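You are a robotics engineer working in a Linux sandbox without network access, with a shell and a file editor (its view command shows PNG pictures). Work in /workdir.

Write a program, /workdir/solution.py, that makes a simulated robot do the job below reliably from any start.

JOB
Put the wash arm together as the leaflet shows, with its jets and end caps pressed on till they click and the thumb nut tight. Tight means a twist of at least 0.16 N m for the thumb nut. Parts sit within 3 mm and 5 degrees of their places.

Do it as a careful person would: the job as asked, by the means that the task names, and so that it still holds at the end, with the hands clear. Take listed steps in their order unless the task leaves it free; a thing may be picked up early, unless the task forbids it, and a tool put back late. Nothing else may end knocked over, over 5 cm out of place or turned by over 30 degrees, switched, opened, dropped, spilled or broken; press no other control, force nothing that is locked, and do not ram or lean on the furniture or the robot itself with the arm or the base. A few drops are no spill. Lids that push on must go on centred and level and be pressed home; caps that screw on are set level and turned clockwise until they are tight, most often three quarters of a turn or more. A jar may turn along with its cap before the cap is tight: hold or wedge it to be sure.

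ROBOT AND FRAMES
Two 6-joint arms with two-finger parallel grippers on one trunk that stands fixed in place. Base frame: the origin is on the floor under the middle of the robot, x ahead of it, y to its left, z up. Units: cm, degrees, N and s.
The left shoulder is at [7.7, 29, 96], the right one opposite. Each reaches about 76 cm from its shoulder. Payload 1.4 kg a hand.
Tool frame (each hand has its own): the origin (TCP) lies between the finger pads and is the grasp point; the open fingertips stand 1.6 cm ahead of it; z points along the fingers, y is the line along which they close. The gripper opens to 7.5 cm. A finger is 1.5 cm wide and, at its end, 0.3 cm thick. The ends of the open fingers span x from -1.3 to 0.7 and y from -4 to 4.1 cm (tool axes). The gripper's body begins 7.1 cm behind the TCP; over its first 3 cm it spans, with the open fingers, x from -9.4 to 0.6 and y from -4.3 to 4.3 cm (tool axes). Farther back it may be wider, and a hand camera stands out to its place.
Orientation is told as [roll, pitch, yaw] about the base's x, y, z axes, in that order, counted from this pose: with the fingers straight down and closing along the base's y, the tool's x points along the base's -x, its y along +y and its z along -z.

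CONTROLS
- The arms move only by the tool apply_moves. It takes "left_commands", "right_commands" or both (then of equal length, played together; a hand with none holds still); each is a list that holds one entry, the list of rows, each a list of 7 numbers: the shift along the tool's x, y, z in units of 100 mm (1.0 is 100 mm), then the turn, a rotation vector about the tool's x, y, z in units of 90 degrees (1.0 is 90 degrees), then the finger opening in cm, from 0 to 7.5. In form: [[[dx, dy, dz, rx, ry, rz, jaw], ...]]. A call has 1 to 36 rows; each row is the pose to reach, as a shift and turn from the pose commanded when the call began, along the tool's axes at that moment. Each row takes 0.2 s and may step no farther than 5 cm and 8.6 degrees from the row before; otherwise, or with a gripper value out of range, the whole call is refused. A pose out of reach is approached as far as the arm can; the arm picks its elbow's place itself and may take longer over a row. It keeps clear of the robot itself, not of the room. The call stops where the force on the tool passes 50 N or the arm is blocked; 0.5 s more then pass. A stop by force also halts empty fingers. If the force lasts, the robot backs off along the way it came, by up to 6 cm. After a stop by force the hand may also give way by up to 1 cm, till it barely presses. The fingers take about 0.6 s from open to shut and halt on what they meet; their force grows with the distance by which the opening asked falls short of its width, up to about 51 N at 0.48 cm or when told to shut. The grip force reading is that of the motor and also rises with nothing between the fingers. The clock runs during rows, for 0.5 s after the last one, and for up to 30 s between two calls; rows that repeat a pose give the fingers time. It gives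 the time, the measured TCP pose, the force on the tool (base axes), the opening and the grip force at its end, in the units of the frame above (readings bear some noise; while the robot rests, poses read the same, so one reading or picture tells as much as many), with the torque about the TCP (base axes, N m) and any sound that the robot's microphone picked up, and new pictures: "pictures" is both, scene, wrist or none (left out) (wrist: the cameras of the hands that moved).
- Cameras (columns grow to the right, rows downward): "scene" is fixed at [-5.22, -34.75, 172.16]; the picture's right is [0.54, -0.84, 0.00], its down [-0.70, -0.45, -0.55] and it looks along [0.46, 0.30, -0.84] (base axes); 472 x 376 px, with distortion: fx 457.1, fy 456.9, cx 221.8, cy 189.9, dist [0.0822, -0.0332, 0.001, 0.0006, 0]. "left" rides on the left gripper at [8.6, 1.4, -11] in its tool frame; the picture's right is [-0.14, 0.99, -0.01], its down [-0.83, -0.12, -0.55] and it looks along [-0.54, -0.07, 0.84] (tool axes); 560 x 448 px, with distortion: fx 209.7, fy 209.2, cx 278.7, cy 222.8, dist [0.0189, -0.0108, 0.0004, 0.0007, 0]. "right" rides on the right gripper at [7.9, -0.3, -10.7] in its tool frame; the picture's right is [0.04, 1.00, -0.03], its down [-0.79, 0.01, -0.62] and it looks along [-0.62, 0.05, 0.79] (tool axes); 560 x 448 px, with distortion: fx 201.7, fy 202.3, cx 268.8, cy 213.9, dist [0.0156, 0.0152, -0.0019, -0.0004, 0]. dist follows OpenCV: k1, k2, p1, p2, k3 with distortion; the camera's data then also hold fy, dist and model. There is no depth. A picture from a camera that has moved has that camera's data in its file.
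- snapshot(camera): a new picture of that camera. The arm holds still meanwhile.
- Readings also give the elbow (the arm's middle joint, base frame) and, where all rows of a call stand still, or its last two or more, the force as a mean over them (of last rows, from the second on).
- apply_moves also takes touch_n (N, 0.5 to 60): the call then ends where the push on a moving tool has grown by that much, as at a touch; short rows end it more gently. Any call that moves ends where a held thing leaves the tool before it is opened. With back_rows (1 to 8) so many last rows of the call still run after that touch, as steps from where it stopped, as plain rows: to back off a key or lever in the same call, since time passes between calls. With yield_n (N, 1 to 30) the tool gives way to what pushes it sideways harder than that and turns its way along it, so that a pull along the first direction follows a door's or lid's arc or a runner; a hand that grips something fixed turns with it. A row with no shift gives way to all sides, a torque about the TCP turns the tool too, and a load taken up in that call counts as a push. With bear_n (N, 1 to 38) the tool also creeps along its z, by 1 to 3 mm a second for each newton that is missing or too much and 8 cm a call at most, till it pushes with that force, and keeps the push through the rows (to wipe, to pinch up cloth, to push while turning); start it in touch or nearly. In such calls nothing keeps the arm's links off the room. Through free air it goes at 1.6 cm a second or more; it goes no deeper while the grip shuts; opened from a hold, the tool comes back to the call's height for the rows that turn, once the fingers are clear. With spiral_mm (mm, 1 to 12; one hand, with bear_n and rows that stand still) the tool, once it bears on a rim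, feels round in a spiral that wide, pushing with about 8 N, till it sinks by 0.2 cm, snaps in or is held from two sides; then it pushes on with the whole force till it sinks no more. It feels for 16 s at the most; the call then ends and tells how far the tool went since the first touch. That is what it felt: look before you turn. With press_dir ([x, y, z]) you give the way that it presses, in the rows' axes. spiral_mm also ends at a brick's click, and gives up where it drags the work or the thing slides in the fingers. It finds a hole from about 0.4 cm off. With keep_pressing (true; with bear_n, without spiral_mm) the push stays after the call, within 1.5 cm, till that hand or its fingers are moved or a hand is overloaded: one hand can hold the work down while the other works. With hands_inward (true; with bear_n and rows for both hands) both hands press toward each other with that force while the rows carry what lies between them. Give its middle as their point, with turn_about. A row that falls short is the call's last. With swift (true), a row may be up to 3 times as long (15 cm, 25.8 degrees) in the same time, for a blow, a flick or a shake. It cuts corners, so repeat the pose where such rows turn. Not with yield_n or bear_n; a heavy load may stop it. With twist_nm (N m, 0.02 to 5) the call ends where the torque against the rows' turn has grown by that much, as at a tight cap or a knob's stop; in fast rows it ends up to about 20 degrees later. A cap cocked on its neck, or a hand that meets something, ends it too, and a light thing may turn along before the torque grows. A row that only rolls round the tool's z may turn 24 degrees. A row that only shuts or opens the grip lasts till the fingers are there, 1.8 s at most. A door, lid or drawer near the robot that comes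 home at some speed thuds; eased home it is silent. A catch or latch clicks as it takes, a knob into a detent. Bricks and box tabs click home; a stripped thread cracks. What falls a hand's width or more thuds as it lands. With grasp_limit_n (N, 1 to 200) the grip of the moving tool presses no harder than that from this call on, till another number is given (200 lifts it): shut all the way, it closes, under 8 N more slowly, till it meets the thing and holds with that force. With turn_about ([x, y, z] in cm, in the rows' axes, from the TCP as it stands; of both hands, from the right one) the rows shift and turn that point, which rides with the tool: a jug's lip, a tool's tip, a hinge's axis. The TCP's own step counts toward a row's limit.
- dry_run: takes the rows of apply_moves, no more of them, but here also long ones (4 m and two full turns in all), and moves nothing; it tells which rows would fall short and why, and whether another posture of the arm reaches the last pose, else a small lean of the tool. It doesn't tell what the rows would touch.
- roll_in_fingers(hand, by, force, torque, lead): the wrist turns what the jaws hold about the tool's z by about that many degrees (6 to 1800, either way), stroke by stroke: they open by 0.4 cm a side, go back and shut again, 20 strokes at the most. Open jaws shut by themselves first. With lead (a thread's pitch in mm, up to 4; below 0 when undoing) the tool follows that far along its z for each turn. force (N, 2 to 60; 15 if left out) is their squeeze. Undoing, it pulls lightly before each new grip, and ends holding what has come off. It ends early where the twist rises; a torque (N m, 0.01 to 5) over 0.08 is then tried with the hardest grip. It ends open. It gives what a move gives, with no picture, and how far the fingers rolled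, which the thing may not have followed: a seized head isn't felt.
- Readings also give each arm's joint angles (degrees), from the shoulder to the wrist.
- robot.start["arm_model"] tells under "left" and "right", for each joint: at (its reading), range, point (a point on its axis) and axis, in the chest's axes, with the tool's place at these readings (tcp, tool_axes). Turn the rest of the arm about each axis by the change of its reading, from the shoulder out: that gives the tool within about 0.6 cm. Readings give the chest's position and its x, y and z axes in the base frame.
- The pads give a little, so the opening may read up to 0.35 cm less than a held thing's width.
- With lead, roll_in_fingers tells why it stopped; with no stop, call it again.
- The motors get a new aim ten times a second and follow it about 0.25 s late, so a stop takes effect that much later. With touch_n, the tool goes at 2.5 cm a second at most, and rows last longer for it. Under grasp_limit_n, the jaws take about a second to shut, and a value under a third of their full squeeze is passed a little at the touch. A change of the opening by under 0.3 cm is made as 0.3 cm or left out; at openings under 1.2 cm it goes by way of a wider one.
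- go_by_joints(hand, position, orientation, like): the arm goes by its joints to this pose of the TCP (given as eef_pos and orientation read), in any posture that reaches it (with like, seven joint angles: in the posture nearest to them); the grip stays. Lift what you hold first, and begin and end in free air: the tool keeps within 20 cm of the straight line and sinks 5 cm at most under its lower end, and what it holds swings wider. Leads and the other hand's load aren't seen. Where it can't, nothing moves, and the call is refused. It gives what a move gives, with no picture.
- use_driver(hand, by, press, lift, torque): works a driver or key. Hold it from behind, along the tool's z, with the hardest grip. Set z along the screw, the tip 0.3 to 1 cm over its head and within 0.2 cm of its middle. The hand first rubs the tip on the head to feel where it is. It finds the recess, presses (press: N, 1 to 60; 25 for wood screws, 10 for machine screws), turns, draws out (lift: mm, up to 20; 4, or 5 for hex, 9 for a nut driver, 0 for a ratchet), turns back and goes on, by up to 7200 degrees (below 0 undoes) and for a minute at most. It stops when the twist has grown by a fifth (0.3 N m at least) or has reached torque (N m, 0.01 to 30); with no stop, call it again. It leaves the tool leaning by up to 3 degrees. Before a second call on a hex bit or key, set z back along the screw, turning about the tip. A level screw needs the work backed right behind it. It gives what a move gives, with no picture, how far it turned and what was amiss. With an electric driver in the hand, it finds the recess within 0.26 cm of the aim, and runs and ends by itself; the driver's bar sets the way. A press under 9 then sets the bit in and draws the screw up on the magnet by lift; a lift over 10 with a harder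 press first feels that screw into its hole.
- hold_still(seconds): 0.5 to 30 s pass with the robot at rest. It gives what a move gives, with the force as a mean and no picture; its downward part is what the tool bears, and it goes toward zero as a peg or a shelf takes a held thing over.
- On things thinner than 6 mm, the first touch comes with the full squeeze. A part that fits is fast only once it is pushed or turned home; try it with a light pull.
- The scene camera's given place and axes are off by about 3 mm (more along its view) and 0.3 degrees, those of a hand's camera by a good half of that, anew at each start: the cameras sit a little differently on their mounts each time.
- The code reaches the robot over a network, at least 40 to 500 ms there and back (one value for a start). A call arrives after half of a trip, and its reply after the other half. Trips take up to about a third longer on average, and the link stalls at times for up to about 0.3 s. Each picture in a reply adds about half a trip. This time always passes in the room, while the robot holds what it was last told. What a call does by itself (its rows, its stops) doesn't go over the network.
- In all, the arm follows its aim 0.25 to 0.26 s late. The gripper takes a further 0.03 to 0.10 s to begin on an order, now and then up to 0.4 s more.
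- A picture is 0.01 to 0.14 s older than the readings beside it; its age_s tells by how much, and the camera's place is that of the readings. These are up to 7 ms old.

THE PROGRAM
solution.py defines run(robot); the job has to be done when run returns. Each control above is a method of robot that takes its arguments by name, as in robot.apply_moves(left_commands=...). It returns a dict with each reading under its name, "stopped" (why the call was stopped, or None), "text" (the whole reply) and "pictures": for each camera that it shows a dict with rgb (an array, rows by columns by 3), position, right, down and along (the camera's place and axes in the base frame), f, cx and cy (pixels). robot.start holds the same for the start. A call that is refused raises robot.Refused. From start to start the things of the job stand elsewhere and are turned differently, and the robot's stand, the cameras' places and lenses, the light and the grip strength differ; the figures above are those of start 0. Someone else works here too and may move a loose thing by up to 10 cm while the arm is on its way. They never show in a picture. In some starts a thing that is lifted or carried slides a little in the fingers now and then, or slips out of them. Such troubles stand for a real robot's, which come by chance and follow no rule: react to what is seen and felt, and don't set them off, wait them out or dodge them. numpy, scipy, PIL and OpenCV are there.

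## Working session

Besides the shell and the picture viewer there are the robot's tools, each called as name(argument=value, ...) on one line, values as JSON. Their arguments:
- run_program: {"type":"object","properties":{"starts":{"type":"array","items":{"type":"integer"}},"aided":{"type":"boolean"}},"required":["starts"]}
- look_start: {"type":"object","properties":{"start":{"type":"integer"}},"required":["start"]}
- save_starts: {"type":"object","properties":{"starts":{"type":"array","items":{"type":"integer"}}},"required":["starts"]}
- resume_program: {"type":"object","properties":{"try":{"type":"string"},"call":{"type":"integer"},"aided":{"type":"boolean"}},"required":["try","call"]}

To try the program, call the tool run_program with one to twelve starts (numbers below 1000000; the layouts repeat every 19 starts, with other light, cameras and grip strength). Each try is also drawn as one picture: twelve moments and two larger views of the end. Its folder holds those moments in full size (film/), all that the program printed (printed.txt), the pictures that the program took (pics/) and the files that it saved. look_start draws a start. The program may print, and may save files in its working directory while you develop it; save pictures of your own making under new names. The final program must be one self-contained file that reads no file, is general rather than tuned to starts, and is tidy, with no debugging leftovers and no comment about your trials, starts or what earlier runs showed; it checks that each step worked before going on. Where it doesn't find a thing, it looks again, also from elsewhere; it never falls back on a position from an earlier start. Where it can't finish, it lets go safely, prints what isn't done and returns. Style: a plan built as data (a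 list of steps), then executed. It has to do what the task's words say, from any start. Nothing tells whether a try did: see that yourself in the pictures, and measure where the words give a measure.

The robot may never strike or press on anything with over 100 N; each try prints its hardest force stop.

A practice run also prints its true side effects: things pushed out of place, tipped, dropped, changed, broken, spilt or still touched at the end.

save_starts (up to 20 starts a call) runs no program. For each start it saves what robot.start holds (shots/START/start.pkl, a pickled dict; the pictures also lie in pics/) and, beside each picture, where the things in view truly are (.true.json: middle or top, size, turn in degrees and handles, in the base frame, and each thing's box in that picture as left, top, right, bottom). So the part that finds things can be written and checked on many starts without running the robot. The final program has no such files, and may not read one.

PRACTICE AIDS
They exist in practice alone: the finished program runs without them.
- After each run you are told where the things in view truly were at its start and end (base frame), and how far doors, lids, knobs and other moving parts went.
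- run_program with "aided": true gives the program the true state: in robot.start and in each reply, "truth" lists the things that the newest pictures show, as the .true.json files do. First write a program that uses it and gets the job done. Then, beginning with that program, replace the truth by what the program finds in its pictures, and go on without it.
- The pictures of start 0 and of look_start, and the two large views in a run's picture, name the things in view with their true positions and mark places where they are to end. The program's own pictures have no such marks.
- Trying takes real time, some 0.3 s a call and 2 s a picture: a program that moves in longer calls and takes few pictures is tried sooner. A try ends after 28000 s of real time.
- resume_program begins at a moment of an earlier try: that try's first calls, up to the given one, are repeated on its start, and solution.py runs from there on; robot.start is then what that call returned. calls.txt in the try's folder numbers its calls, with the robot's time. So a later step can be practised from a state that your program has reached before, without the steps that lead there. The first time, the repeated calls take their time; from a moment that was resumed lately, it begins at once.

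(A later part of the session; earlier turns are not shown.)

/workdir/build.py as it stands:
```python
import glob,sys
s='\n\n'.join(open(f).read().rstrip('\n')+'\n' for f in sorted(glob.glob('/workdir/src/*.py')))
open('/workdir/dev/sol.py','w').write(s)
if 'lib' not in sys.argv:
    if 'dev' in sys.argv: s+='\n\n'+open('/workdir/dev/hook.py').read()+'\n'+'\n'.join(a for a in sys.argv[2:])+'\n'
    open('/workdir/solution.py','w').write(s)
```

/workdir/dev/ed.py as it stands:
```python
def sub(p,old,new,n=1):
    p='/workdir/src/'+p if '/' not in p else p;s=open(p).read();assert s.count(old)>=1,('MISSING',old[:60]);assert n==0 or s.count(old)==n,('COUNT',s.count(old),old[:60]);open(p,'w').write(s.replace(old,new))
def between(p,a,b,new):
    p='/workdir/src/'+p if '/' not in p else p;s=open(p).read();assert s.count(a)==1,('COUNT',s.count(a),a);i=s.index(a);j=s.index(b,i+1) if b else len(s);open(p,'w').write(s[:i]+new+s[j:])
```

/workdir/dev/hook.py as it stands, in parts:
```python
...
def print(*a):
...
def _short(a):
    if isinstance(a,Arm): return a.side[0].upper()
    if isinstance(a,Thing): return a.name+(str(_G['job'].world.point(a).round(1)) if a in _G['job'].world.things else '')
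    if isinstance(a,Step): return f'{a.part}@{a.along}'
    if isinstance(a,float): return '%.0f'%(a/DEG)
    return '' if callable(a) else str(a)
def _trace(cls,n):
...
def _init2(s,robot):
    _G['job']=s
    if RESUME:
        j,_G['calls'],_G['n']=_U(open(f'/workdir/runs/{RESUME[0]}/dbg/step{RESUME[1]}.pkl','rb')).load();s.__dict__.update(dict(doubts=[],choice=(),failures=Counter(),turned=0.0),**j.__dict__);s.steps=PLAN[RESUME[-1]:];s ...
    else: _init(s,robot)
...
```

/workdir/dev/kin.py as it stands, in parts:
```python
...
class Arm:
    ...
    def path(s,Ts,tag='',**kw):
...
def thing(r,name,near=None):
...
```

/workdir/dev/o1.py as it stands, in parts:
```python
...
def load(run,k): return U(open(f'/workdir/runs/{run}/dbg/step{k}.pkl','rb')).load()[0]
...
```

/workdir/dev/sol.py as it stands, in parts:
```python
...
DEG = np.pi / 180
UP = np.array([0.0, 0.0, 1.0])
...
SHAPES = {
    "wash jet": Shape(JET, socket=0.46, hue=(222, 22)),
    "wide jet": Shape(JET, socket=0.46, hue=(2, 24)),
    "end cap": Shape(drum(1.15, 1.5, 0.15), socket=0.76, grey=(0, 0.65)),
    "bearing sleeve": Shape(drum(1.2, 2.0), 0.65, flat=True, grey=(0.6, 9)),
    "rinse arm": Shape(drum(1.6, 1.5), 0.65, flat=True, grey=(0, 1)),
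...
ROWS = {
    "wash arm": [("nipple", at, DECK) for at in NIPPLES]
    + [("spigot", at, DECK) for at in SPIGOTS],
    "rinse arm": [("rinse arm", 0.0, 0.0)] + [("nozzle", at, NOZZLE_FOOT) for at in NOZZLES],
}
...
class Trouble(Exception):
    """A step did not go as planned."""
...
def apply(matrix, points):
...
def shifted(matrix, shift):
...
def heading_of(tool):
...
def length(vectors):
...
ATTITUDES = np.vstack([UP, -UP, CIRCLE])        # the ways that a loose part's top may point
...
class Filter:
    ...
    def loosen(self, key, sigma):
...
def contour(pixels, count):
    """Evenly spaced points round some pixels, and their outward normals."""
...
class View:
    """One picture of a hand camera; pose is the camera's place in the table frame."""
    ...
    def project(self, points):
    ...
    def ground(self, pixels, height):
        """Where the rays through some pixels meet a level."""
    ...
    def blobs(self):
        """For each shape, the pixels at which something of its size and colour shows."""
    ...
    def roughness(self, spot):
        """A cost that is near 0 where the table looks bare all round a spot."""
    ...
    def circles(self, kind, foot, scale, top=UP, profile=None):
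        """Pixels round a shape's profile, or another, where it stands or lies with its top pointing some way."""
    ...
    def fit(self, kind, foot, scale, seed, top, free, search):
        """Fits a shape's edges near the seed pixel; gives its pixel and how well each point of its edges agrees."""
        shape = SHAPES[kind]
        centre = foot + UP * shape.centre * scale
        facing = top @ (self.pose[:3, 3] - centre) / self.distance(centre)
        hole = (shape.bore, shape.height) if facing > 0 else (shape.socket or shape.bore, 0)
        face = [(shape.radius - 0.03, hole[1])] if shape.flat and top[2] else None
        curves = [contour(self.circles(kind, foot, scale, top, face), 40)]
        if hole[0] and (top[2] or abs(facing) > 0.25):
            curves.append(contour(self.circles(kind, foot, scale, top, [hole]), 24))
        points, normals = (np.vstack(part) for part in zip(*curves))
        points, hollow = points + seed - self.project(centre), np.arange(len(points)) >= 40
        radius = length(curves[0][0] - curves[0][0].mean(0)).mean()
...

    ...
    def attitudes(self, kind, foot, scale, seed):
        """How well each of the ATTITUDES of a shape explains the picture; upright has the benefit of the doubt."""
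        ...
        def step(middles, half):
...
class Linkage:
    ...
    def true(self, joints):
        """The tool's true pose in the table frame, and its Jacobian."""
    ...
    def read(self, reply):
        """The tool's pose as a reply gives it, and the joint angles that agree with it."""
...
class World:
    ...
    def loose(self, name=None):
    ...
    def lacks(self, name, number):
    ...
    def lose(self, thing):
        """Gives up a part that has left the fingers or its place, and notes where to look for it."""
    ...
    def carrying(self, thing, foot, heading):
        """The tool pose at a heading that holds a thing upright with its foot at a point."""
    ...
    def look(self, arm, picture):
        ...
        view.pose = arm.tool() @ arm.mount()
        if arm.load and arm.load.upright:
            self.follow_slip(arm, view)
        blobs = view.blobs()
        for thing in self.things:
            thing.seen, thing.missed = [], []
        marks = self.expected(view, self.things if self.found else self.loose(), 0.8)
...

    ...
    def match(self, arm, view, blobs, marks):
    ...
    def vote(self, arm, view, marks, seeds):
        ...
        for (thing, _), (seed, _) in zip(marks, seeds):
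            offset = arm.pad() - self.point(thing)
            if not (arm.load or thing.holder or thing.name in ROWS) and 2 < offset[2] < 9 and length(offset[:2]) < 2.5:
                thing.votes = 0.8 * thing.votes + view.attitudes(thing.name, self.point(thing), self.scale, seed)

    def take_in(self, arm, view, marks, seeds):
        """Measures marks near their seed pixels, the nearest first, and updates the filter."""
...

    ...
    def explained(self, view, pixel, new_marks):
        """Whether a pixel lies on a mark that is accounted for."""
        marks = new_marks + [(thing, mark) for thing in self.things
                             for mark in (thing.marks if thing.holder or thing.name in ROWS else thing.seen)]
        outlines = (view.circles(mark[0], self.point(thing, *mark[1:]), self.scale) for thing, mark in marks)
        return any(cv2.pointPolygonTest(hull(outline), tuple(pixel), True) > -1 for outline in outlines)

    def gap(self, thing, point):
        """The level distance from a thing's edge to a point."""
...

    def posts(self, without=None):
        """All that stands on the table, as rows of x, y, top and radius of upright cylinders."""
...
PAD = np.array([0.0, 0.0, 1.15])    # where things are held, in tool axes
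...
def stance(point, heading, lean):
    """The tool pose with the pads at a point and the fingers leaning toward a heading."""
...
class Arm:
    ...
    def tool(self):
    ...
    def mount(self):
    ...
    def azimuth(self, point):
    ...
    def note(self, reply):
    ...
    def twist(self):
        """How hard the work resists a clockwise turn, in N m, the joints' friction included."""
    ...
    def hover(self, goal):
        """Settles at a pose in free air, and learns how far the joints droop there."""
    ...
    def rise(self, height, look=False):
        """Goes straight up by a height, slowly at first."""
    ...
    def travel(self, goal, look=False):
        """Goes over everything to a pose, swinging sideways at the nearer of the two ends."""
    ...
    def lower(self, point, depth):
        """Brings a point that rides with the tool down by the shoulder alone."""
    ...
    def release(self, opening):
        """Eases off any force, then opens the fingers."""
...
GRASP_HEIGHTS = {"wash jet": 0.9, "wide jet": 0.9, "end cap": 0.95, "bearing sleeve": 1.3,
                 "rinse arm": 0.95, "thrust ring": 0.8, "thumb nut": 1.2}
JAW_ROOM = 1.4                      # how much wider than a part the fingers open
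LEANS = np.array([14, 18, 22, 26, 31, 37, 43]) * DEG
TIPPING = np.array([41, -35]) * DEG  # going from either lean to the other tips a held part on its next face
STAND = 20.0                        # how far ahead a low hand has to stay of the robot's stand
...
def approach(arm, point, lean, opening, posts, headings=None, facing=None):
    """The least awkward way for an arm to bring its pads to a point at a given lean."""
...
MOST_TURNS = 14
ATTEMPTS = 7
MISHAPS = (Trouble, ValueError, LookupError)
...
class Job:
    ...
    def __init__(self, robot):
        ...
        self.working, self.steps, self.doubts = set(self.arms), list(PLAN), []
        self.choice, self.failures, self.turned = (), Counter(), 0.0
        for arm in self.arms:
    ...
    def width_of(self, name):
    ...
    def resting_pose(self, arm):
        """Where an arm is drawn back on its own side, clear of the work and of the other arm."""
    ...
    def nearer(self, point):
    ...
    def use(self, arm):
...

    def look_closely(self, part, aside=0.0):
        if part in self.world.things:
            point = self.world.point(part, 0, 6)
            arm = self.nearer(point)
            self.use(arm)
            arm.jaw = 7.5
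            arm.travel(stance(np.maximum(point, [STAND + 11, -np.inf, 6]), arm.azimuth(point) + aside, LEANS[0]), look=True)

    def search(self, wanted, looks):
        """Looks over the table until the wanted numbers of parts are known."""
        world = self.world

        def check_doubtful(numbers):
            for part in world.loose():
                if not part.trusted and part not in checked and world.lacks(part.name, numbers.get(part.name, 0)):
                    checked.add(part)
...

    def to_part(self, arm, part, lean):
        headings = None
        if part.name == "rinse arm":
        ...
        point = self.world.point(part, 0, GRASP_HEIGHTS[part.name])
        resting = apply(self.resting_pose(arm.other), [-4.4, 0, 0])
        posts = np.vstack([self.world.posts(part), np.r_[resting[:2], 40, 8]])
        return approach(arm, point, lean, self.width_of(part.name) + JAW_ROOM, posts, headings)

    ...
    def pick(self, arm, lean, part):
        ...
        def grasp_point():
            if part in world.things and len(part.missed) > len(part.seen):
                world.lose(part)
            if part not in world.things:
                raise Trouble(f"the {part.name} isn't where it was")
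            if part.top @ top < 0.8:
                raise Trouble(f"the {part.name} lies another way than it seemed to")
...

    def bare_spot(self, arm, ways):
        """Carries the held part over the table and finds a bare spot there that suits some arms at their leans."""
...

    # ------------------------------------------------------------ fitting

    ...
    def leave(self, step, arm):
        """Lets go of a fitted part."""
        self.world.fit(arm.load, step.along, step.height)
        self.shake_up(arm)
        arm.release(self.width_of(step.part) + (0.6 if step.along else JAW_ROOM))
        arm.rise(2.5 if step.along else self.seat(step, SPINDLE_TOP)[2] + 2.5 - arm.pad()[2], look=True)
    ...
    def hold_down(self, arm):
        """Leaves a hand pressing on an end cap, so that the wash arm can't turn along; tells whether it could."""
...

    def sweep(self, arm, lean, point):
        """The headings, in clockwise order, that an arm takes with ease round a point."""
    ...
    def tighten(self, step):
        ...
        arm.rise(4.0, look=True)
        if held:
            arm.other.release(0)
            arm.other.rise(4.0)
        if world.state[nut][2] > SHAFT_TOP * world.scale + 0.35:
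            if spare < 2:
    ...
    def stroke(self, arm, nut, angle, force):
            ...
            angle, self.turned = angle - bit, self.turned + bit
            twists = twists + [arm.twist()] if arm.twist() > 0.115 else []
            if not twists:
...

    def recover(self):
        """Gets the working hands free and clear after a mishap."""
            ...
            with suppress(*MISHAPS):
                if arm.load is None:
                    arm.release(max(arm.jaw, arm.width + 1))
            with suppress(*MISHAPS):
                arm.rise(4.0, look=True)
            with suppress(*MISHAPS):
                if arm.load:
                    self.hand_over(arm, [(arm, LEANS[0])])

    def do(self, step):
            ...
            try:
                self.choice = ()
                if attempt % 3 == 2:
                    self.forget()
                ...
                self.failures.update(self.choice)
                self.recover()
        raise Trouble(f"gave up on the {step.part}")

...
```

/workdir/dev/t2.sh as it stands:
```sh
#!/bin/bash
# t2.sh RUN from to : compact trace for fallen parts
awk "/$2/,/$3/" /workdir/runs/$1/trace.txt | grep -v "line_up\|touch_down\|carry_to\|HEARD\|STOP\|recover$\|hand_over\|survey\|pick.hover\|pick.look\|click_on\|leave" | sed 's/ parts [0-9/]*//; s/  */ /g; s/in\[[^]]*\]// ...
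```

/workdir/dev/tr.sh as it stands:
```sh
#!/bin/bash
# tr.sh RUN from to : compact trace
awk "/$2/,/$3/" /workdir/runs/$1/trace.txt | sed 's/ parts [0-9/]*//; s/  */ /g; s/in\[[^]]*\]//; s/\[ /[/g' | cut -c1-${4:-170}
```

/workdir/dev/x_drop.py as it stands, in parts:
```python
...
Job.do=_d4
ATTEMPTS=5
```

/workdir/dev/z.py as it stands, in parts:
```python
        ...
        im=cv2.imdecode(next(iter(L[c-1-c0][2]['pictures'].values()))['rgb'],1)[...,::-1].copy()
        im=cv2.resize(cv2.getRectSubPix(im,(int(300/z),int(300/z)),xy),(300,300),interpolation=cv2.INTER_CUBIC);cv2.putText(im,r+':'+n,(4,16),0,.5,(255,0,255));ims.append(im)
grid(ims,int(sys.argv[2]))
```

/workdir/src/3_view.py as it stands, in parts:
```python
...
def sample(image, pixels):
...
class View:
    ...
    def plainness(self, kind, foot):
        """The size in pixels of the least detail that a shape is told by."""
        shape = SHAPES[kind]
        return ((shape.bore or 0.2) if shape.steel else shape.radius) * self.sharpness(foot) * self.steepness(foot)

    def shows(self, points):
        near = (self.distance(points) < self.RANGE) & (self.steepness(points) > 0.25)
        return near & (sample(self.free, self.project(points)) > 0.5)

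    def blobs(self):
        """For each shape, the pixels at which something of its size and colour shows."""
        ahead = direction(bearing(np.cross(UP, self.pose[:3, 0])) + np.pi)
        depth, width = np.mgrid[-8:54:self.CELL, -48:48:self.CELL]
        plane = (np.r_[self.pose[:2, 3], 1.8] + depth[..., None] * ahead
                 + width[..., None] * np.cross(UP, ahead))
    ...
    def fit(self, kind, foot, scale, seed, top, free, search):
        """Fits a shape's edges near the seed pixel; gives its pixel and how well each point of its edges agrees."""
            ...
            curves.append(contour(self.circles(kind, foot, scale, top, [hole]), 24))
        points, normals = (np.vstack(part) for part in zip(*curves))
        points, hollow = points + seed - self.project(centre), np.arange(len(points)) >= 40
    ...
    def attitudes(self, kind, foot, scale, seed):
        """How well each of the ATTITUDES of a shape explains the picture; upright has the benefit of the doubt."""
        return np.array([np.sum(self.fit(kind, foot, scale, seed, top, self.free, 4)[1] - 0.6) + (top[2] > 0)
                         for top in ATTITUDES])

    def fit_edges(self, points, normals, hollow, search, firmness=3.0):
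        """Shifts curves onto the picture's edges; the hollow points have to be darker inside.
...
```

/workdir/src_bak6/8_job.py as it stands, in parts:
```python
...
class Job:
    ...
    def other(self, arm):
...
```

```bash
cd /workdir && dev/t2.sh 025_start30 "STEP 8" "END" 200| grep -v "look_at\|bare_spot\|recover.rise\|gauge" | sed 's/ T\[33.9,-3.2,75.6\] [0-9]*//' | cut -c1-120 | tail -n +4 | head -40
```

```text
 DROP at [52.8 22.4 5.8]
end cap: the end cap slipped out of the fingers
[740 2222s] stand_up end cap[59.9 19.7 0.1]
 #408 l close [58.3 20.4 5.9 ]  5/0 off[-1.6 0.7 4.9] 1/0 v16,16,5@158 T[60.0,19.8,75.6] 180
 #409 l close [57.3 20.4 6.5]  5/1 off[-2.5 0.7 5.6] 1/0 v16,16,5@158 T[60.0,19.8,75.6] 180
 #410 l close [57.3 19.9 6.4]  4/0 off[-2.4 0.2 5.5] 1/0 v16,16,5@158 T[60.0,19.8,75.6] 180
[743 2234s] pick L 41 end cap[59.9 19.7 -0. ]
 #411 l pick [59.6 19.1 5.1]  4/0 off[-0.2 -0.5 4.1] 1/0 v24,22,-1@165 T[60.0,19.8,75.6] 180
end cap: the end cap lies another way than it seemed to
[748 2247s] forget
 #427 r close [55.7 -24.7 6.3]  0/0 off[0.2 0.5 4.7] 1/0 v30,28,-0@15 T[60.0,19.8,75.6] 180
[770 2331s] stand_up end cap[59.8 19.7 0.1]
 #433 l close [57.9 19.4 6.7]  5/0 off[-1.7 -0.2 5.6] 1/0 v17,16,8@158 T[60.0,19.8,75.6] 180
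 #434 l close [56.8 20.0 5.4]  6/0 off[-3. 0.3 4.5] 1/0 v17,16,8@158 T[60.0,19.8,75.6] 180
 #435 l close [57.1 19.7 6.1]  4/0 off[-2.7 0.1 5.2] 1/0 v17,16,8@158 T[60.0,19.8,75.6] 180
[773 2345s] pick L 22 end cap[59.9 19.7 -0. ]
 #436 l pick [59.6 19.5 5.1]  4/0 off[-0.2 -0.1 4.1] 1/0 v24,19,12@158 T[60.0,19.8,75.6] 180
end cap: the end cap doesn't find its seat
 #487 l put_down.hover [38.3 6.8 1.3]  3/0 load 1/0    tilt 179 T[38.6,6.9,76.1] 179
 #488 l put_down.rise [37.9 7.2 4.6]  9/0 off[-0.3 0.2 3.7] 1/0 v17,16,8@142 T[38.4,7.0,75.6] 180
[877 2549s] pick L 18 end cap[38.3 7. 0. ]
 #489 l pick [38.6 6.6 6.1 ]  7/0 off[0.3 -0.2 5.1] 1/0 v28,24,9@135 T[38.4,7.0,75.6] 180
end cap: the end cap doesn't find its seat
 #536 l put_down.hover [38.5 8.8 1.3]  3/0 load 1/0    tilt 179 T[38.6,8.9,76.0] 179
 #537 l put_down.rise [38.1 9.1 4.6]  8/0 off[-0.2 0.1 3.7] 1/0 v18,17,7@135 T[38.5,9.0,75.6] 180
[997 2758s] pick R 14 end cap[43.6 -23.5 0.4]
 #538 r pick [43.2 -23.3 6.0]  2/0 off[-0.3 0.2 4.7] 1/0 v19,10,6@202 T[38.5,9.0,75.6] 180
 #545 r put_down.hover [34.2 2.7 1.1]  4/0 load 1/0    tilt 0 T[38.5,9.0,75.6] 180
 #546 r put_down.rise [33.9 2.3 4.3]  5/0 off[-0.4 -0.5 3.4 ] 1/0 v17,4,7@232 T[38.5,9.0,75.6] 180
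[1014 2809s] pick L 14 end cap[34.4 2.9 0. ]
 #547 l pick [34.2 3.0 5.5]  6/0 off[-0.1 0.1 4.6] 1/0 v29,6,3@240 T[38.5,9.0,75.6] 180
=== STEP 9 end cap@-15.6 call 1050 t 2886 scale 0.93
[1050 2886s] pick L 14 end cap[38.3 8.9 0. ]
 #561 l pick [38.6 8.7 6.0]  7/0 off[0.4 -0.1 5.0] 1/0 v29,28,7@135 T[38.5,9.0,75.6] 180
 DROP at [42.4 -5.7 6.7 ]
end cap: the end cap slipped out of the fingers
 #568 r close [47.5 -10.4 6.4]  6/3 off[-0.6 0.0 5.2] 1/0 v22,10,9@202
[1068 2936s] pick R 14 end cap[48.1 -10.5 0.2]
 #569 r pick [47.9 -10.2 6.1]  6/3 off[-0.1 0.2 5. ] 1/0 v33,13,12@202
END calls 1098 pics 581 t 3007 real 3165 cpu 360
```

```bash
cd /workdir && sed -i 's/;cv2.putText(im,r/;im=(255*(im\/255)**.55).astype("uint8");cv2.putText(im,r/' dev/z.py && python3 dev/z.py 4.5 4 025_start30:489@276,165+490@276,175+491+539@270,175
```

```text
(no output)
```

View /workdir/v/a.png

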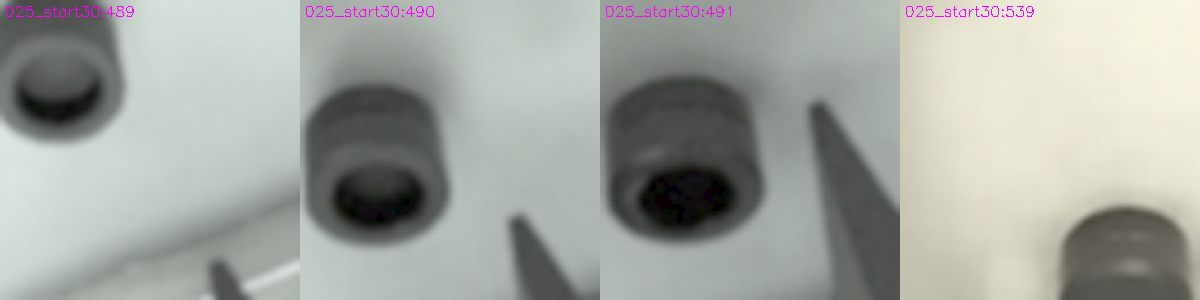

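```bash
cd /workdir/dev && cat > p6.py <<'E'
# labelled close views from drop runs: p6.py OUT RUN...
from o1 import *
from sol import *
import re,os
out=[]
for run in sys.argv[2:]:
    st,L=pickle.load(open(f'/workdir/runs/{run}/log.pkl','rb'))
    for line in open(f'/workdir/runs/{run}/trace.txt'):
        m=re.match(r'=== STEP (\d+) (.*)@',line)
        if m: j=load(run,max(int(m[1]),1));kind=m[2]
        m=re.match(r'  #(\d+) c(\d+) (\w) \S+ pad\[(.*?)\].* off\[(.*?)\] 1/0 v',line)
        if not m: continue
        pad,off=(np.array(x.split(),float) for x in (m[4],m[5]))
        if pad[2]<2.4 or length(off[:2])>3.2: continue
        A=j.left if m[3]=='l' else j.right;r=L[int(m[2])-1][2];A.joints=A.links.read(r)[1];p=r['pictures'][A.side];w=r[A.side+'_width']
        T=[t for t in r['truth'] if t['name']==kind and length(np.array(t['centre'][:2])-(pad-off)[:2])<1.4]
        if not T: continue
        v=View({**p,'rgb':cv2.imdecode(p['rgb'],1)},A.mount(),w);v.pose=A.tool()@A.mount();foot=A.pad()-off-UP*GRASP_HEIGHTS[kind];c=UP*SHAPES[kind].centre*j.world.scale
        b=v.blobs()[kind];e=v.project(foot+c)
        if not len(b) or length(b-e).min()>18: continue
        foot=v.ground(b[length(b-e).argmin()],(foot+c)[2])[0]-c
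        out.append(dict(run=run,n=int(m[1]),kind=kind,foot=foot,scale=j.world.scale,pose=v.pose,mount=A.mount(),width=w,pic=p,tilt=T[0]['tilt'],seen=1))
pickle.dump(out,open(sys.argv[1],'wb'));print(len(out))
E
python3 p6.py /tmp/pk4.pkl 025_start12 025_start30; cat > p3.py <<'E'
import pickle,time,sys
from sol import *
np.set_printoptions(suppress=True,linewidth=200,precision=1)
D=[x for i in sys.argv[1:] for x in pickle.load(open(f'/tmp/pk{i}.pkl','rb')) if x['tilt'] or x['kind']!='wash jet' or x['n']%4==0]
R={}
for x in D:
    v=View({**x['pic'],'rgb':cv2.imdecode(x['pic']['rgb'],1)},x['mount'],x['width']);v.pose=x['pose']
    s=v.attitudes(x['kind'],x['foot'],x['scale'],v.project(x['foot']+UP*x['scale']*SHAPES[x['kind']].centre));c=[s[0],s[2:].max(),s[1]];k=round(x['tilt']/90);t=c.pop(k)
    if x['seen']: R.setdefault((x['kind'],k*90),[]).append((t,t-c[0],t-c[1]))
for k,r in sorted(R.items()): r=np.array(r);print(k,len(r),*[np.percentile(r[:,i],[0,10,50]) for i in range(3)])
E
python3 p3.py 1 2 4 > /tmp/a.txt & sleep 3; python3 - <<'E'
from ed import *
sub('3_view.py','''            curves.append(contour(self.circles(kind, foot, scale, top, [hole]), 24))
''','''            rim, outward = contour(self.circles(kind, foot, scale, top, [hole]), 48)
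            far_wall = np.argsort(outward @ (self.project(centre + top) - self.project(centre)))[:24]
            used = far_wall if hole[0] == shape.socket else slice(0, 48, 2)
            curves.append((rim[used], outward[used]))
''')
E
(cd ..; python3 build.py lib); python3 p3.py 1 2 4; wait; echo; cat /tmp/a.txt
```

```text
Traceback (most recent call last):
  File "/workdir/dev/p6.py", line 15, in <module>
    A=j.left if m[3]=='l' else j.right;r=L[int(m[2])-1][2];A.joints=A.links.read(r)[1];p=r['pictures'][A.side];w=r[A.side+'_width']
                                                                    ~~~~~~~~~~~~^^^
  File "/workdir/dev/sol.py", line 652, in read
    rotation = Rotation.from_euler("xyz", reply[f"{self.side}_orientation"], degrees=True)
                                          ~~~~~^^^^^^^^^^^^^^^^^^^^^^^^^^^^
KeyError: 'left_orientation'
Traceback (most recent call last):
  File "/workdir/dev/p3.py", line 4, in <module>
    D=[x for i in sys.argv[1:] for x in pickle.load(open(f'/tmp/pk{i}.pkl','rb')) if x['tilt'] or x['kind']!='wash jet' or x['n']%4==0]
                                                    ~~~~^^^^^^^^^^^^^^^^^^^^^^^^
FileNotFoundError: [Errno 2] No such file or directory: '/tmp/pk4.pkl'
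Traceback (most recent call last):
  File "/workdir/dev/p3.py", line 4, in <module>
    D=[x for i in sys.argv[1:] for x in pickle.load(open(f'/tmp/pk{i}.pkl','rb')) if x['tilt'] or x['kind']!='wash jet' or x['n']%4==0]
                                                    ~~~~^^^^^^^^^^^^^^^^^^^^^^^^
FileNotFoundError: [Errno 2] No such file or directory: '/tmp/pk4.pkl'
```

```bash
cd /workdir/dev && sed -i "s/if pad\[2\]<2.4 or/if 'pick.look' in line or pad[2]<2.4 or/" p6.py && python3 p6.py /tmp/pk4.pkl 025_start12 025_start30 && python3 p3.py 1 2 4
```

```text
272
('bearing sleeve', 0) 12 [17.2 19.1 20.8] [15.1 17.6 20.5] [1. 1. 1.]
('end cap', 0) 40 [-2.9 10.7 13.4] [-5.7  1.2  6.1] [-0.8  0.5  4.6]
('end cap', 180) 15 [ 4.4  6.3 17.2] [-6.5 -2.5  4.1] [-7.6 -0.7  9.2]
('thrust ring', 0) 12 [11.6 12.2 15.3] [11.5 12.4 17. ] [1. 1. 1.]
('thumb nut', 0) 10 [17.2 17.6 19.3] [12.7 15.6 18.6] [1. 1. 1.]
('wash jet', 0) 53 [10.2 13.2 14.3] [-1.2  0.3  6. ] [ 9.2 10.8 14.6]
('wash jet', 90) 86 [ 2.5  9.2 14.8] [-1.5  5.6 12.5] [-1.9 11.8 19.1]
('wash jet', 180) 15 [-2.6  8.7 19.6] [0.7 6.2 8.1] [-1.3  3.1 10.9]
('wide jet', 0) 58 [12.1 13.4 14.5] [-0.1  0.9  4.4] [ 5.7  8.6 11.9]
('wide jet', 90) 39 [ 5.3  7.8 12.9] [ 0.4  1.2 12.7] [-3.8  3.1 18.5]
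('wide jet', 180) 13 [-2.5 13.  19.2] [-7.3  7.5  9.5] [-4.6  5.8 10. ]
```

```bash
cd /workdir/dev && python3 - <<'E'
from ed import *
between('3_view.py','''            rim, outward = contour(''','''        points, normals = (np.vstack(part)''','''            curves.append(contour(self.circles(kind, foot, scale, top, [hole]), 24))
''')
between('3_view.py','''        return np.array([np.sum(self.fit(kind''','''    def fit_edges''','''        shape = SHAPES[kind]
        fits = [self.fit(kind, foot, scale, seed, top, self.free, 4) for top in ATTITUDES]
        scores = np.array([np.sum(agreement - 0.6) for _, agreement in fits]) + (ATTITUDES[:, 2] > 0)
        if shape.socket:
            shift = fits[1][0] - self.project(foot + UP * shape.centre * scale)
            wall, rim = (sample(self.shade, self.circles(kind, foot, scale, -UP, [(radius, 0)]) + shift)
                         for radius in (0.8 * shape.socket, (shape.socket + shape.radius) / 2))
            self.dark = np.median(rim) - np.percentile(wall, 25)
            scores[1] += 8 * np.clip((np.median(rim) - np.percentile(wall, 25)) / 0.2 - 1, -1, 1)
        return scores

''')
sub('/workdir/dev/p3.py','t-c[1]))','t-c[1],getattr(v,"dark",0)*10))')
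sub('/workdir/dev/p3.py','for i in range(3)])','for i in range(3)],np.percentile(r[:,3],[0,10,50,90,100]))')
E
(cd ..; python3 build.py lib); python3 p3.py 1 2 4 | grep "cap\|jet"
```

```text
('end cap', 0) 40 [-2.9 10.7 13.4] [-5.7  2.8  8.1] [-4.7  9.7 14.4] [-0.4  0.   0.6  1.2  5. ]
('end cap', 180) 15 [11.2 14.3 19.3] [3.7 4.4 6.7] [ 7.   9.7 14. ] [ 5.7  5.9  8.6 10.5 11.3]
('wash jet', 0) 53 [10.2 13.2 14.3] [5.2 6.4 8.2] [16.3 20.5 24.1] [-2.7 -0.3  0.3  1.5  2.6]
('wash jet', 90) 86 [ 1.9  9.  13.1] [-2.   4.1 10.4] [ 1.9 22.2 31. ] [-0.6 -0.2  0.5  1.7  5.4]
('wash jet', 180) 15 [ 8.9 11.9 27.9] [ 8.1 12.9 15.1] [ 5.4  8.9 18.8] [5.  5.4 7.4 8.9 9.5]
('wide jet', 0) 58 [12.1 13.4 14.5] [4.9 6.2 8.2] [ 8.2 10.1 16.1] [-1.9  0.4  2.2  5.2  7.4]
('wide jet', 90) 39 [ 4.9  7.8 12.4] [ 0.4  1.5 12.7] [ 4.6 11.6 28.8] [-0.7 -0.1  0.8  2.2  4.6]
('wide jet', 180) 13 [ 8.1 23.5 27.1] [ 3.3 15.3 17.5] [ 6.  16.5 17.8] [ 5.5  7.1  8.9  9.5 10.9]
```

```bash
cd /workdir/dev && python3 - <<'E'
from o1 import *
from sol import *
run='023_start30';j=load(run,10);L=pickle.load(open(f'/workdir/runs/{run}/log.pkl','rb'))[1];r=L[335][2];A=j.right;A.joints=A.links.read(r)[1];p=r['pictures']['right']
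v=View({**p,'rgb':cv2.imdecode(p['rgb'],1)},A.mount(),0);v.pose=A.tool()@A.mount();print(v.ground(np.array([[303,234],[510,247],[152,280],[240,262.]]),0))
import glob,json
P=[]
for f in glob.glob('/workdir/shots/*/pics/*scene*.true.json'):
    T=json.load(open(f));T=T if isinstance(T,list) else T.get('things',T)
    P+=[t['centre'][:2] for t in T if t['name'] in SHAPES]
P=np.array(P);print(len(P),P.min(0),P.max(0),np.sort(P[:,0])[-8:])
E
dev=1; cd ..; dev/tr.sh 023_start20 "STEP 15" "STEP 16" 150 | grep -v take_hold | cut -c1-150 | (head -9; echo ...; tail -7); cat dev/n2.py
```

```text
[[ 66.35 -16.15   0.  ]
 [ 61.71  25.84   0.  ]
 [ 99.68 -53.99  -0.  ]
 [ 81.75 -28.27   0.  ]]
560 [ 25.1 -38.5] [69.6 63.1] [63.5 63.5 64.  64.  64.1 64.1 69.6 69.6]
=== STEP 15 thumb nut@0.0 call 480 t 1222 scale 0.935
[480 1222s] tighten thumb nut@0.0
[480 1222s] hold_down R
 #227 c482 r hold_down.travel pad[50.87 5.05 11.52] w0.00 wash 5/4 rinse 0/0 z4.40 a90.6 thumb 0/0 z7.83 off[4.09 -13.78 3.09]
 #228 c483 r hold_down.travel pad[51.14 5.19 8.14] w0.00 wash 5/0 rinse 0/0 z4.40 a90.6 thumb 0/0 z7.83 off[4.36 -13.63 -0.3 ]
 #229 c484 r set_finger_on.hover pad[51.03 4.68 5.35] w0.00 wash 1/0 rinse 0/0 z4.40 a90.6 thumb 0/0 z7.83 off[4.26 -14.14 -3.09]
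 #230 c485 r set_finger_on.hover pad[51.01 4.88 4.37] w0.00 wash 0/0 rinse 0/0 z4.40 a90.6 thumb 0/0 z7.83 off[4.24 -13.93 -4.07]
 #231 c488 r hold_down.bear pad[50.64 4.56 3.4 ] w0.00 wash 0/0 rinse 0/0 z4.40 a90.6 thumb 0/0 z7.83 off[3.87 -14.26 -5.04]
 #232 c489 l tighten.travel pad[46.47 18.44 11.73] w5.63 wash 10/0 rinse 0/0 z4.40 a90.6 thumb 1/0 z7.80 off[-0.36 -0.46 3.31]
...
import pickle,sys,numpy as np
np.set_printoptions(suppress=True,precision=2,linewidth=200)
run,a,b=sys.argv[1],int(sys.argv[2]),int(sys.argv[3])
st,L=pickle.load(open(f'/workdir/runs/{run}/log.pkl','rb'))
for i,(n,k,r) in enumerate(L):
    if a<=i+1<=b:
        side='left' if 'left_commands' in k else 'right' if 'right_commands' in k else None
        if not side: continue
        s=f"{i+1} {side[0]} rows{len(k[side+'_commands'][0])} jaw{k[side+'_commands'][0][-1][6]:.1f} lim{k.get('grasp_limit_n','')} w{r[side+'_width']} g{r[side+'_gripper_force']} F{r[side+'_force']} M{r[side+'_moment']} q6 {r[side+'_joint angles'][6]}"
        for t in r.get('truth',[]) if r.get('pictures') else []:
            if t['name'] in('thumb nut','wash arm'): s+=f" {t['name'][:4]} yaw{t['yaw']} z{t['centre'][2]}"
        print(s)
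```

```bash
cd /workdir && cat > dev/n3.py <<'E'
import pickle,sys,re,numpy as np
np.set_printoptions(suppress=True,precision=1,linewidth=200)
for run in sys.argv[1:]:
    st,L=pickle.load(open(f'/workdir/runs/{run}/log.pkl','rb'));T=open(f'/workdir/runs/{run}/trace.txt').read()
    m=re.findall(r'#(\d+) c(\d+) (\w) hold_down.bear pad(\[.*?\])',T)
    if not m: continue
    m=m[-1];c=int(m[1])-int(re.search(r'=== STEP \d+ .* call (\d+)',T)[1]);side='left' if m[2]=='l' else 'right';p0=np.array(L[c-1][2][side+'_eef_pos']);o=[];sc=float(re.findall(r'scale ([\d.]+)',T)[-1])
    for i,(n,k,r) in enumerate(L[c:]):
        if side+'_commands' in k: break
        w=[t for t in r.get('truth',[]) if t['name']=='wash arm'] if r.get('pictures') else []
        if w: o.append((w[0]['yaw'],np.array(r[side+'_eef_pos'])-p0,r[side+'_force'][2]))
    y=(np.array([x[0] for x in o])-o[0][0]+90)%180-90
    print(run,'#'+m[0],side[0],'pad-top %.2f'%(float(m[3][1:-1].split()[2])-3.3*sc),'yaw',y[np.linspace(0,len(y)-2,6).astype(int)],y[-1],'moved',o[-2][1],o[-1][1],'Fz',o[0][2],o[-1][2])
E
python3 dev/n3.py 023_start{20,21,33,38} 021_start{4,5,6,7,9,10,13,15,16,17,18}; python3 dev/g.py 3 2 023_start20:229,230,231
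```

```text
023_start20 #231 r pad-top 0.31 yaw [0. 0. 0. 0. 0. 0.] -51.0 moved [-0.1 -0.1  0. ] [-1.4 -1.5 -2.9] Fz 10.9 6.3
023_start21 #240 r pad-top 0.29 yaw [0. 0. 0. 0. 1. 1.] 1.0 moved [-0.  0.  0.] [-0.  0.  0.] Fz 10.9 11.3
023_start33 #195 l pad-top 0.55 yaw [0. 1. 1. 1. 1. 1.] 1.0 moved [-0. -0.  0.] [-0. -0.  0.] Fz 10.3 10.5
023_start38 #232 r pad-top 0.52 yaw [ 0.  0. -2. -2. -3. -3.] -3.0 moved [0. 0. 0.] [0. 0. 0.] Fz 9.5 10.7
021_start4 #199 r pad-top 0.55 yaw [0. 0. 0. 0. 0. 0.] 0.0 moved [-0.   0.1 -0. ] [-0.1  0.1 -0. ] Fz 9.7 11.5
021_start5 #316 r pad-top 0.07 yaw [0. 0. 0. 0. 0. 0.] 0.0 moved [ 0.1 -0.1  0. ] [ 0.1 -0.1  0. ] Fz 11.8 11.2
021_start6 #214 r pad-top 0.39 yaw [0. 0. 0. 0. 0. 0.] 0.0 moved [ 0.  0. -0.] [ 0.  0. -0.] Fz 9.6 10.5
021_start7 #195 l pad-top 0.30 yaw [0. 0. 1. 1. 1. 2.] 1.0 moved [-0.2  0.1 -0. ] [-0.1  0.1 -0. ] Fz 9.0 10.1
021_start9 #337 r pad-top 0.53 yaw [ 0.  0.  0. -1. -1. -1.] -5.0 moved [ 0. -0.  0.] [-0.  0.  0.] Fz 10.4 11.2
021_start10 #230 r pad-top 0.53 yaw [ 0.  0.  0.  0.  0. -4.] -7.0 moved [-0.  0.  0.] [-0.1  0.   0. ] Fz 10.8 11.6
021_start13 #216 r pad-top 0.62 yaw [ 0.  0.  0.  0. -1. -1.] -1.0 moved [-0.1  0.  -0. ] [-0.1  0.  -0. ] Fz 10.2 11.4
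021_start15 #247 r pad-top 0.64 yaw [ 0.  0.  0. -1. -1. -1.] -1.0 moved [-0.  0.  0.] [-0.  0.  0.] Fz 8.9 9.7
021_start16 #219 r pad-top 0.54 yaw [ 0.  0. -1. -1. -2. -3.] -9.0 moved [-0. -0.  0.] [-0.5  0.   0. ] Fz 9.6 13.4
021_start17 #179 r pad-top 0.70 yaw [0. 0. 0. 0. 1. 2.] -3.0 moved [ 0.  -0.1 -0. ] [-0.1  0.   0. ] Fz 9.8 11.7
021_start18 #195 r pad-top 0.55 yaw [0. 0. 0. 0. 0. 0.] -1.0 moved [-0.  -0.1 -0. ] [-0.  -0.1 -0. ] Fz 9.4 9.9
```

View /workdir/v/a.png

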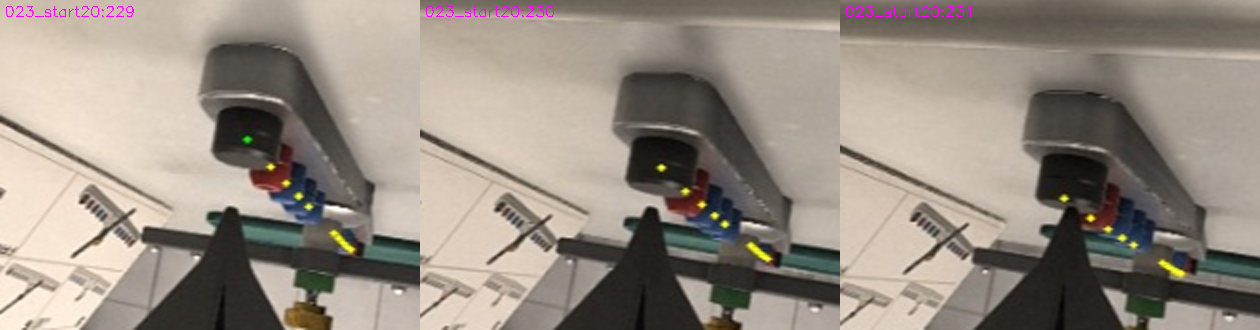

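```bash
cd /workdir && cat > /tmp/e3.py <<'E'
import sys;sys.path.insert(0,'/workdir/dev')
from ed import *
sub('3_view.py',"            self.dark = np.median(rim) - np.percentile(wall, 25)\n","")
sub('3_view.py',"25)) / 0.2 - 1, -1, 1)","25)) / 0.3 - 1, -1, 1)")
between('5_world.py','''            offset = arm.pad() - self.point(thing)
''','    def take_in','''            offset, top = arm.pad() - self.point(thing), thing.top
            if not (arm.load or thing.holder or thing.name in ROWS) and 2 < offset[2] < 9 and length(offset[:2]) < 2.5:
                thing.votes = 0.8 * thing.votes + view.attitudes(thing.name, self.point(thing), self.scale, seed)
                self.state.loosen(thing, np.array([0.5, 0.5, 0.2, 0]) * min(length(thing.top - top), 1))

''')
sub('5_world.py','''        marks = new_marks + [(thing, mark) for thing in self.things
                             for mark in (thing.marks if thing.holder or thing.name in ROWS else thing.seen)]
''','''        marks = new_marks + [(thing, mark) for thing in self.things
                             for mark in (thing.marks if thing.holder or thing.name in ROWS else thing.seen)
                             if not SHAPES[mark[0]].steel]
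''')
sub('5_world.py','"""Whether a pixel lies on a mark that is accounted for."""','"""Whether a pixel lies on a part that is accounted for."""')
sub('5_world.py','''    def posts(self, without=None):''','''    def check(self, part):
        if part in self.things and len(part.missed) > len(part.seen):
            self.lose(part)
        if part not in self.things:
            raise Trouble(f"the {part.name} isn't where it was")

    def leaflet(self):
        """Posts for the room behind the wash arm that is left to the leaflet."""
        return [np.r_[self.point(self.wash_arm)[:2] + [21, aside], 14, 4] for aside in range(-14, 15, 4)]

    def posts(self, without=None):''')
between('8_job.py','    def look_closely','    def search(self','''    def look_closely(self, part, aside=0.0):
        """Looks at a part from just above it, if a hand gets there with ease."""
        point = self.world.point(part, 0, 6)
        arm = self.nearer(point)
        headings = arm.azimuth(point) + aside + np.radians([-20, 0, 20])
        ways = {lean: approach(arm, point, lean, 6, self.obstacles(arm, part), headings) for lean in LEANS}
        lean = min(ways, key=lambda lean: ways[lean].cost + 4 * lean)
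        if ways[lean].cost < 12:
            self.use(arm)
            arm.jaw = 6.0
            arm.travel(stance(point, ways[lean].heading, lean), look=True)

''')
sub('8_job.py',"if not part.trusted and part not in checked and world.lacks(part.name, numbers.get(part.name, 0)):","if part in set(world.things) - checked and not part.trusted and world.lacks(part.name, numbers.get(part.name, 0)):")
sub('8_job.py','''    def to_part(self, arm, part, lean):
''','''    def obstacles(self, arm, part):
        """The posts that an arm has to mind round a loose part."""
        resting = apply(self.resting_pose(arm.other), [-4.4, 0, 0])
        return np.vstack([self.world.posts(part), self.world.leaflet(), np.r_[resting[:2], 40, 8]])

    def to_part(self, arm, part, lean):
''')
sub('8_job.py','''        resting = apply(self.resting_pose(arm.other), [-4.4, 0, 0])
        posts = np.vstack([self.world.posts(part), np.r_[resting[:2], 40, 8]])
        return approach(arm, point, lean, self.width_of(part.name) + JAW_ROOM, posts, headings)''','''        return approach(arm, point, lean, self.width_of(part.name) + JAW_ROOM, self.obstacles(arm, part), headings)''')
sub('8_job.py','''            if part in world.things and len(part.missed) > len(part.seen):
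                world.lose(part)
            if part not in world.things:
                raise Trouble(f"the {part.name} isn't where it was")
''','''            world.check(part)
''')
between('8_job.py','    def bare_spot(self','    # ------------------------------------------------------------ fitting','''    def free_spots(self):
        """Places on the table before the wash arm that no thing is near, and how far each is out of the way."""
        hub, things = self.world.point(self.wash_arm), [self.wash_arm] + self.world.loose()
        spots = [hub + [ahead, aside, 0] for ahead in range(-13, 0, 2) for aside in range(-16, 17, 2)]
        return [(spot, length(spot - hub) / 30 + max(STAND + 13 - spot[0], 0) ** 2 / 2) for spot in spots
                if min(self.world.gap(thing, spot) for thing in things) > 4.5]

    def put_down(self, arm, goal):
        """Lets go of the held part on the table, which it should meet at a given pose of the tool."""
        opening = self.width_of(arm.load.name) + 2 * JAW_ROOM
        arm.travel(shifted(goal, 2.5 * UP))
        arm.hover(shifted(goal, 0.5 * UP))
        arm.lower(arm.pad(), (arm.pad() - apply(goal, PAD))[2] + 0.4)
        self.world.put_down(arm.load)
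        arm.release(opening)
        arm.rise(4.5, look=True)

    def hand_over(self, arm, ways):
        """Stands the held part on a bare spot that some arms reach well at their leans."""
        def stretch(spot):
            return sum(max(length(spot - hand.links.base) - 38 - lean / (2.3 * DEG), 0) ** 2 / 50 for hand, lean in ways)

        options = [(cost + stretch(spot), spot) for spot, cost in self.free_spots()]
        _, spot = min(options, key=lambda option: option[0])
        view = arm.travel(self.world.carrying(arm.load, spot + 6 * UP, arm.azimuth(spot)), look=True)
        _, spot = min(options, key=lambda option: option[0] + view.roughness(option[1]))
        self.put_down(arm, self.world.carrying(arm.load, spot, arm.azimuth(spot)))

    def lay_down(self, arm, lean):
        """Puts a fallen part down at a new lean, on a bare spot where the hand has room to lean both ways."""
        posts, rest = self.obstacles(arm, arm.load), UP * (self.width_of(arm.load.name) / 2 + 0.1)
        options = []
        for (spot, cost), aside in itertools.product(self.free_spots(), (-1, 1)):
            headings = arm.azimuth(spot) + aside * np.radians([55, 70, 85, 100])
            back = approach(arm, spot + rest, TIPPING[1], 5, posts, headings)
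            cost += back.cost + approach(arm, spot + rest, TIPPING[0], 5, posts, [back.heading]).cost
            options.append((cost, spot, back.heading))
        _, spot, _ = min(options, key=lambda option: option[0])
        view = arm.travel(stance(spot + 9 * UP, arm.azimuth(spot), LEANS[0]), look=True)
        _, spot, heading = min(options, key=lambda option: option[0] + view.roughness(option[1]))
        self.put_down(arm, stance(spot + rest, heading, lean))

    def stand_up(self, part):
        """Gets a fallen part back on its foot face by face, moving it first if the hand has no room to lean."""
        for _ in range(6):
            for aside in np.radians([0, -50, 50]):
                if part in self.world.things:
                    self.look_closely(part, aside)
            self.world.check(part)
            ways = {(arm, lean): self.to_part(arm, part, lean).cost + 2 * self.failures[arm, lean]
                    + (0 if lean in TIPPING else 7 + lean) for arm in self.arms for lean in [*TIPPING, *LEANS]}
            arm, lean = min(ways, key=ways.get)
            if part.upright or ways[arm, lean] == np.inf:
                return
            self.pick(arm, lean, part)
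            self.lay_down(arm, TIPPING.sum() - lean if lean in TIPPING else lean)

''')
# placed flag, recovery
sub('8_job.py',"self.choice, self.failures, self.turned = (), Counter(), 0.0","self.choice, self.failures, self.placed, self.turned = (), Counter(), False, 0.0")
sub('8_job.py','''        self.world.fit(arm.load, step.along, step.height)
''','''        self.world.fit(arm.load, step.along, step.height)
        self.placed = arm.snapped or not step.along
''')
sub('8_job.py','''    def recover(self):''','''    def recover(self, step):''')
sub('8_job.py','''                if arm.load is None:
                    arm.release(max(arm.jaw, arm.width + 1))
''','''                if arm.load is None:
                    arm.release(max(arm.jaw, arm.width + 1))
                elif arm.snapped:
                    self.leave(step, arm)
''')
sub('8_job.py','''                if arm.load:
                    self.hand_over(arm, [(arm, LEANS[0])])
''','''                if arm.load and arm.load.upright:
                    self.hand_over(arm, [(arm, LEANS[0])])
                elif arm.load:
                    self.lay_down(arm, LEANS[0])
''')
sub('8_job.py','''                self.recover()
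''','''                self.recover(step)
                if self.placed:
                    return None
''')
sub('8_job.py',"                self.choice = ()\n                if attempt % 3 == 2:","                self.choice, self.placed = (), False\n                if attempt % 4 == 3:")
sub('8_job.py',"ATTEMPTS = 7","ATTEMPTS = 11")
# holder check
sub('8_job.py','''        if held:
            arm.other.release(0)
            arm.other.rise(4.0)
''','''        if held:
            self.let_up(arm.other)
''')
sub('8_job.py','''    def sweep(self''','''    def let_up(self, arm):
        """Lifts the hand that held the wash arm down, and checks that it has stayed on its cap."""
        before = arm.pad()
        arm.note(arm.other.reply)
        sunk = (before - arm.pad())[2]
        arm.release(0)
        arm.rise(4.0 + sunk)
        if sunk > 1:
            raise Trouble("the wash arm slid from under the fingers")

    def sweep(self''')
sub('8_job.py',"if arm.twist() > 0.115 else []","if max(twists[-1:] + [arm.twist()]) > 0.115 else []")
h='/workdir/dev/hook.py'
sub(h,"return '' if callable(a) else str(a)","return '' if callable(a) or isinstance(a,list) else str(a)")
sub(h,"dict(doubts=[],","dict(placed=False,doubts=[],")
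E
python3 /tmp/e3.py && python3 build.py dev "DROPS=[0,2,4,6,7,8,9];LAST=9" "$(cat dev/x_drop.py | sed 's/ATTEMPTS=5/ATTEMPTS=6/')" && cd dev && python3 - <<'E'
from o1 import *
from sol import *
import time
for run,k in (('025_start30',7),('025_start12',6)):
  j=load(run,k);W=j.world
  for A in j.arms:
    p=W.loose('wide jet')[0];A.load=p
    class V: roughness=lambda s,x:0
    A.travel=lambda *a,**k:V();j.put_down=lambda a,g:print(a.side,apply(g,PAD),np.degrees(heading_of(g)),[round(approach(a,apply(g,PAD),l,5,j.obstacles(a,p),[heading_of(g)]).cost,1) for l in TIPPING])
    t=time.time();j.lay_down(A,TIPPING[1]);print(time.time()-t)
E
```

```text
left [36.17 10.59  0.87] -87.73051760508415 [np.float64(1.2), np.float64(0.7)]
1.2018308639526367
right [34.17  6.59  0.87] -47.61000109390304 [np.float64(6.0), np.float64(3.1)]
1.454477310180664
left [35.13  9.36  0.95] -90.30963901497643 [np.float64(2.3), np.float64(0.7)]
1.3262336254119873
right [35.13  5.36  0.95] -34.48293842668942 [np.float64(6.6), np.float64(13.2)]
1.5848000049591064
```

```bash
cd /workdir && cat > /tmp/e4.py <<'E'
import sys;sys.path.insert(0,'/workdir/dev')
from ed import *
between('8_job.py','    def lay_down(self','    # ------------------------------------------------------------ fitting','''    def tipping_places(self, arm, part):
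        """Yields the cost, the pads' point and the heading of each free spot where an arm can lean both ways."""
        posts = self.obstacles(arm, part)
        for (spot, cost), aside in itertools.product(self.free_spots(part), (-1, 1)):
            point = spot + UP * (self.width_of(part.name) / 2 + 0.1)
            back = approach(arm, point, TIPPING[1], 5, posts, arm.azimuth(spot) + aside * np.radians([56, 68, 80, 92]))
            cost += back.cost + approach(arm, point, TIPPING[0], 5, posts, [back.heading]).cost
            if cost < np.inf:
                yield cost, point, back.heading

    def lay_down(self, arm, lean):
        """Puts a fallen part down at a new lean, on a bare spot where one of the arms can tip it further."""
        posts, options = self.obstacles(arm, arm.load), []
        for taker in self.arms:
            for cost, point, heading in self.tipping_places(taker, arm.load):
                way = approach(arm, point, lean, 5, posts, [heading, heading + np.pi])
                options.append((cost + 2 * way.cost, point, way.heading))
        _, point, _ = min(options, key=lambda option: option[0])
        view = arm.travel(stance(point + 8 * UP, arm.azimuth(point), LEANS[0]), look=True)
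        _, point, heading = min(options, key=lambda option: option[0] + view.roughness(option[1] * [1, 1, 0]))
        self.put_down(arm, stance(point, heading, lean))

    def stand_up(self, part):
        """Gets a fallen part back on its foot face by face, moving it first if the hand has no room to lean."""
        for _ in range(6):
            for aside in np.radians([0, -50, 50]):
                if part in self.world.things:
                    self.look_closely(part, aside)
            self.world.check(part)
            if part.upright:
                return
            room = {arm: min((place[0] for place in self.tipping_places(arm, part)), default=np.inf) for arm in self.arms}
            ways = {(arm, lean): self.to_part(arm, part, lean).cost + 2 * self.failures[arm, lean]
                    + (room[arm] if lean in TIPPING else min(room.values()) + 4 + lean)
                    for arm in self.arms for lean in [*TIPPING, *LEANS]}
            arm, lean = min(ways, key=ways.get)
            if ways[arm, lean] == np.inf:
                return
            self.pick(arm, lean, part)
            self.lay_down(arm, TIPPING.sum() - lean if lean in TIPPING else lean)

''')
sub('8_job.py','''    def free_spots(self):
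        """Places on the table before the wash arm that no thing is near, and how far each is out of the way."""
        hub, things = self.world.point(self.wash_arm), [self.wash_arm] + self.world.loose()
''','''    def free_spots(self, part):
        """Places for a part on the table before the wash arm, and how far each is out of the way."""
        hub, things = self.world.point(self.wash_arm), set(self.world.things) - {part}
''')
sub('8_job.py','in self.free_spots()]','in self.free_spots(arm.load)]')
E
python3 /tmp/e4.py && python3 build.py dev "DROPS=[0,2,4,6,7,8,9];LAST=9" "$(cat dev/x_drop.py | sed 's/ATTEMPTS=5/ATTEMPTS=6/')" && cd dev && python3 - <<'E'
from o1 import *
from sol import *
import time
for run,k in (('025_start30',7),('025_start12',6)):
  j=load(run,k);W=j.world
  for A,l in itertools.product(j.arms,(TIPPING[1],LEANS[0])):
    p=W.loose('wide jet')[0];A.load=p
    class V: roughness=lambda s,x:0
    A.travel=lambda *a,**k:V();j.put_down=lambda a,g:print(a.side,round(l/DEG),apply(g,PAD),np.degrees(heading_of(g)).round(),round(approach(a,apply(g,PAD),l,5,j.obstacles(a,p),[heading_of(g)]).cost,1),min(x[0] for x in j.tipping_places(a,p)).round(1))
    j.lay_down(A,l)
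E
```

```text
left -35 [36.17 10.59  0.87] -89.0 0.7 2.3
left 14 [36.17 10.59  0.87] -89.0 0.7 2.3
right -35 [36.17  2.59  0.87] -45.0 5.6 9.5
right 14 [34.17  6.59  0.87] 84.0 0.2 9.5
left -35 [35.13  9.36  0.95] -91.0 0.7 3.4
left 14 [35.13  9.36  0.95] -91.0 0.7 3.4
right -35 [33.13 -6.64  0.95] -51.0 2.1 6.8
right 14 [33.13  7.36  0.95] 84.0 0.2 6.8
```

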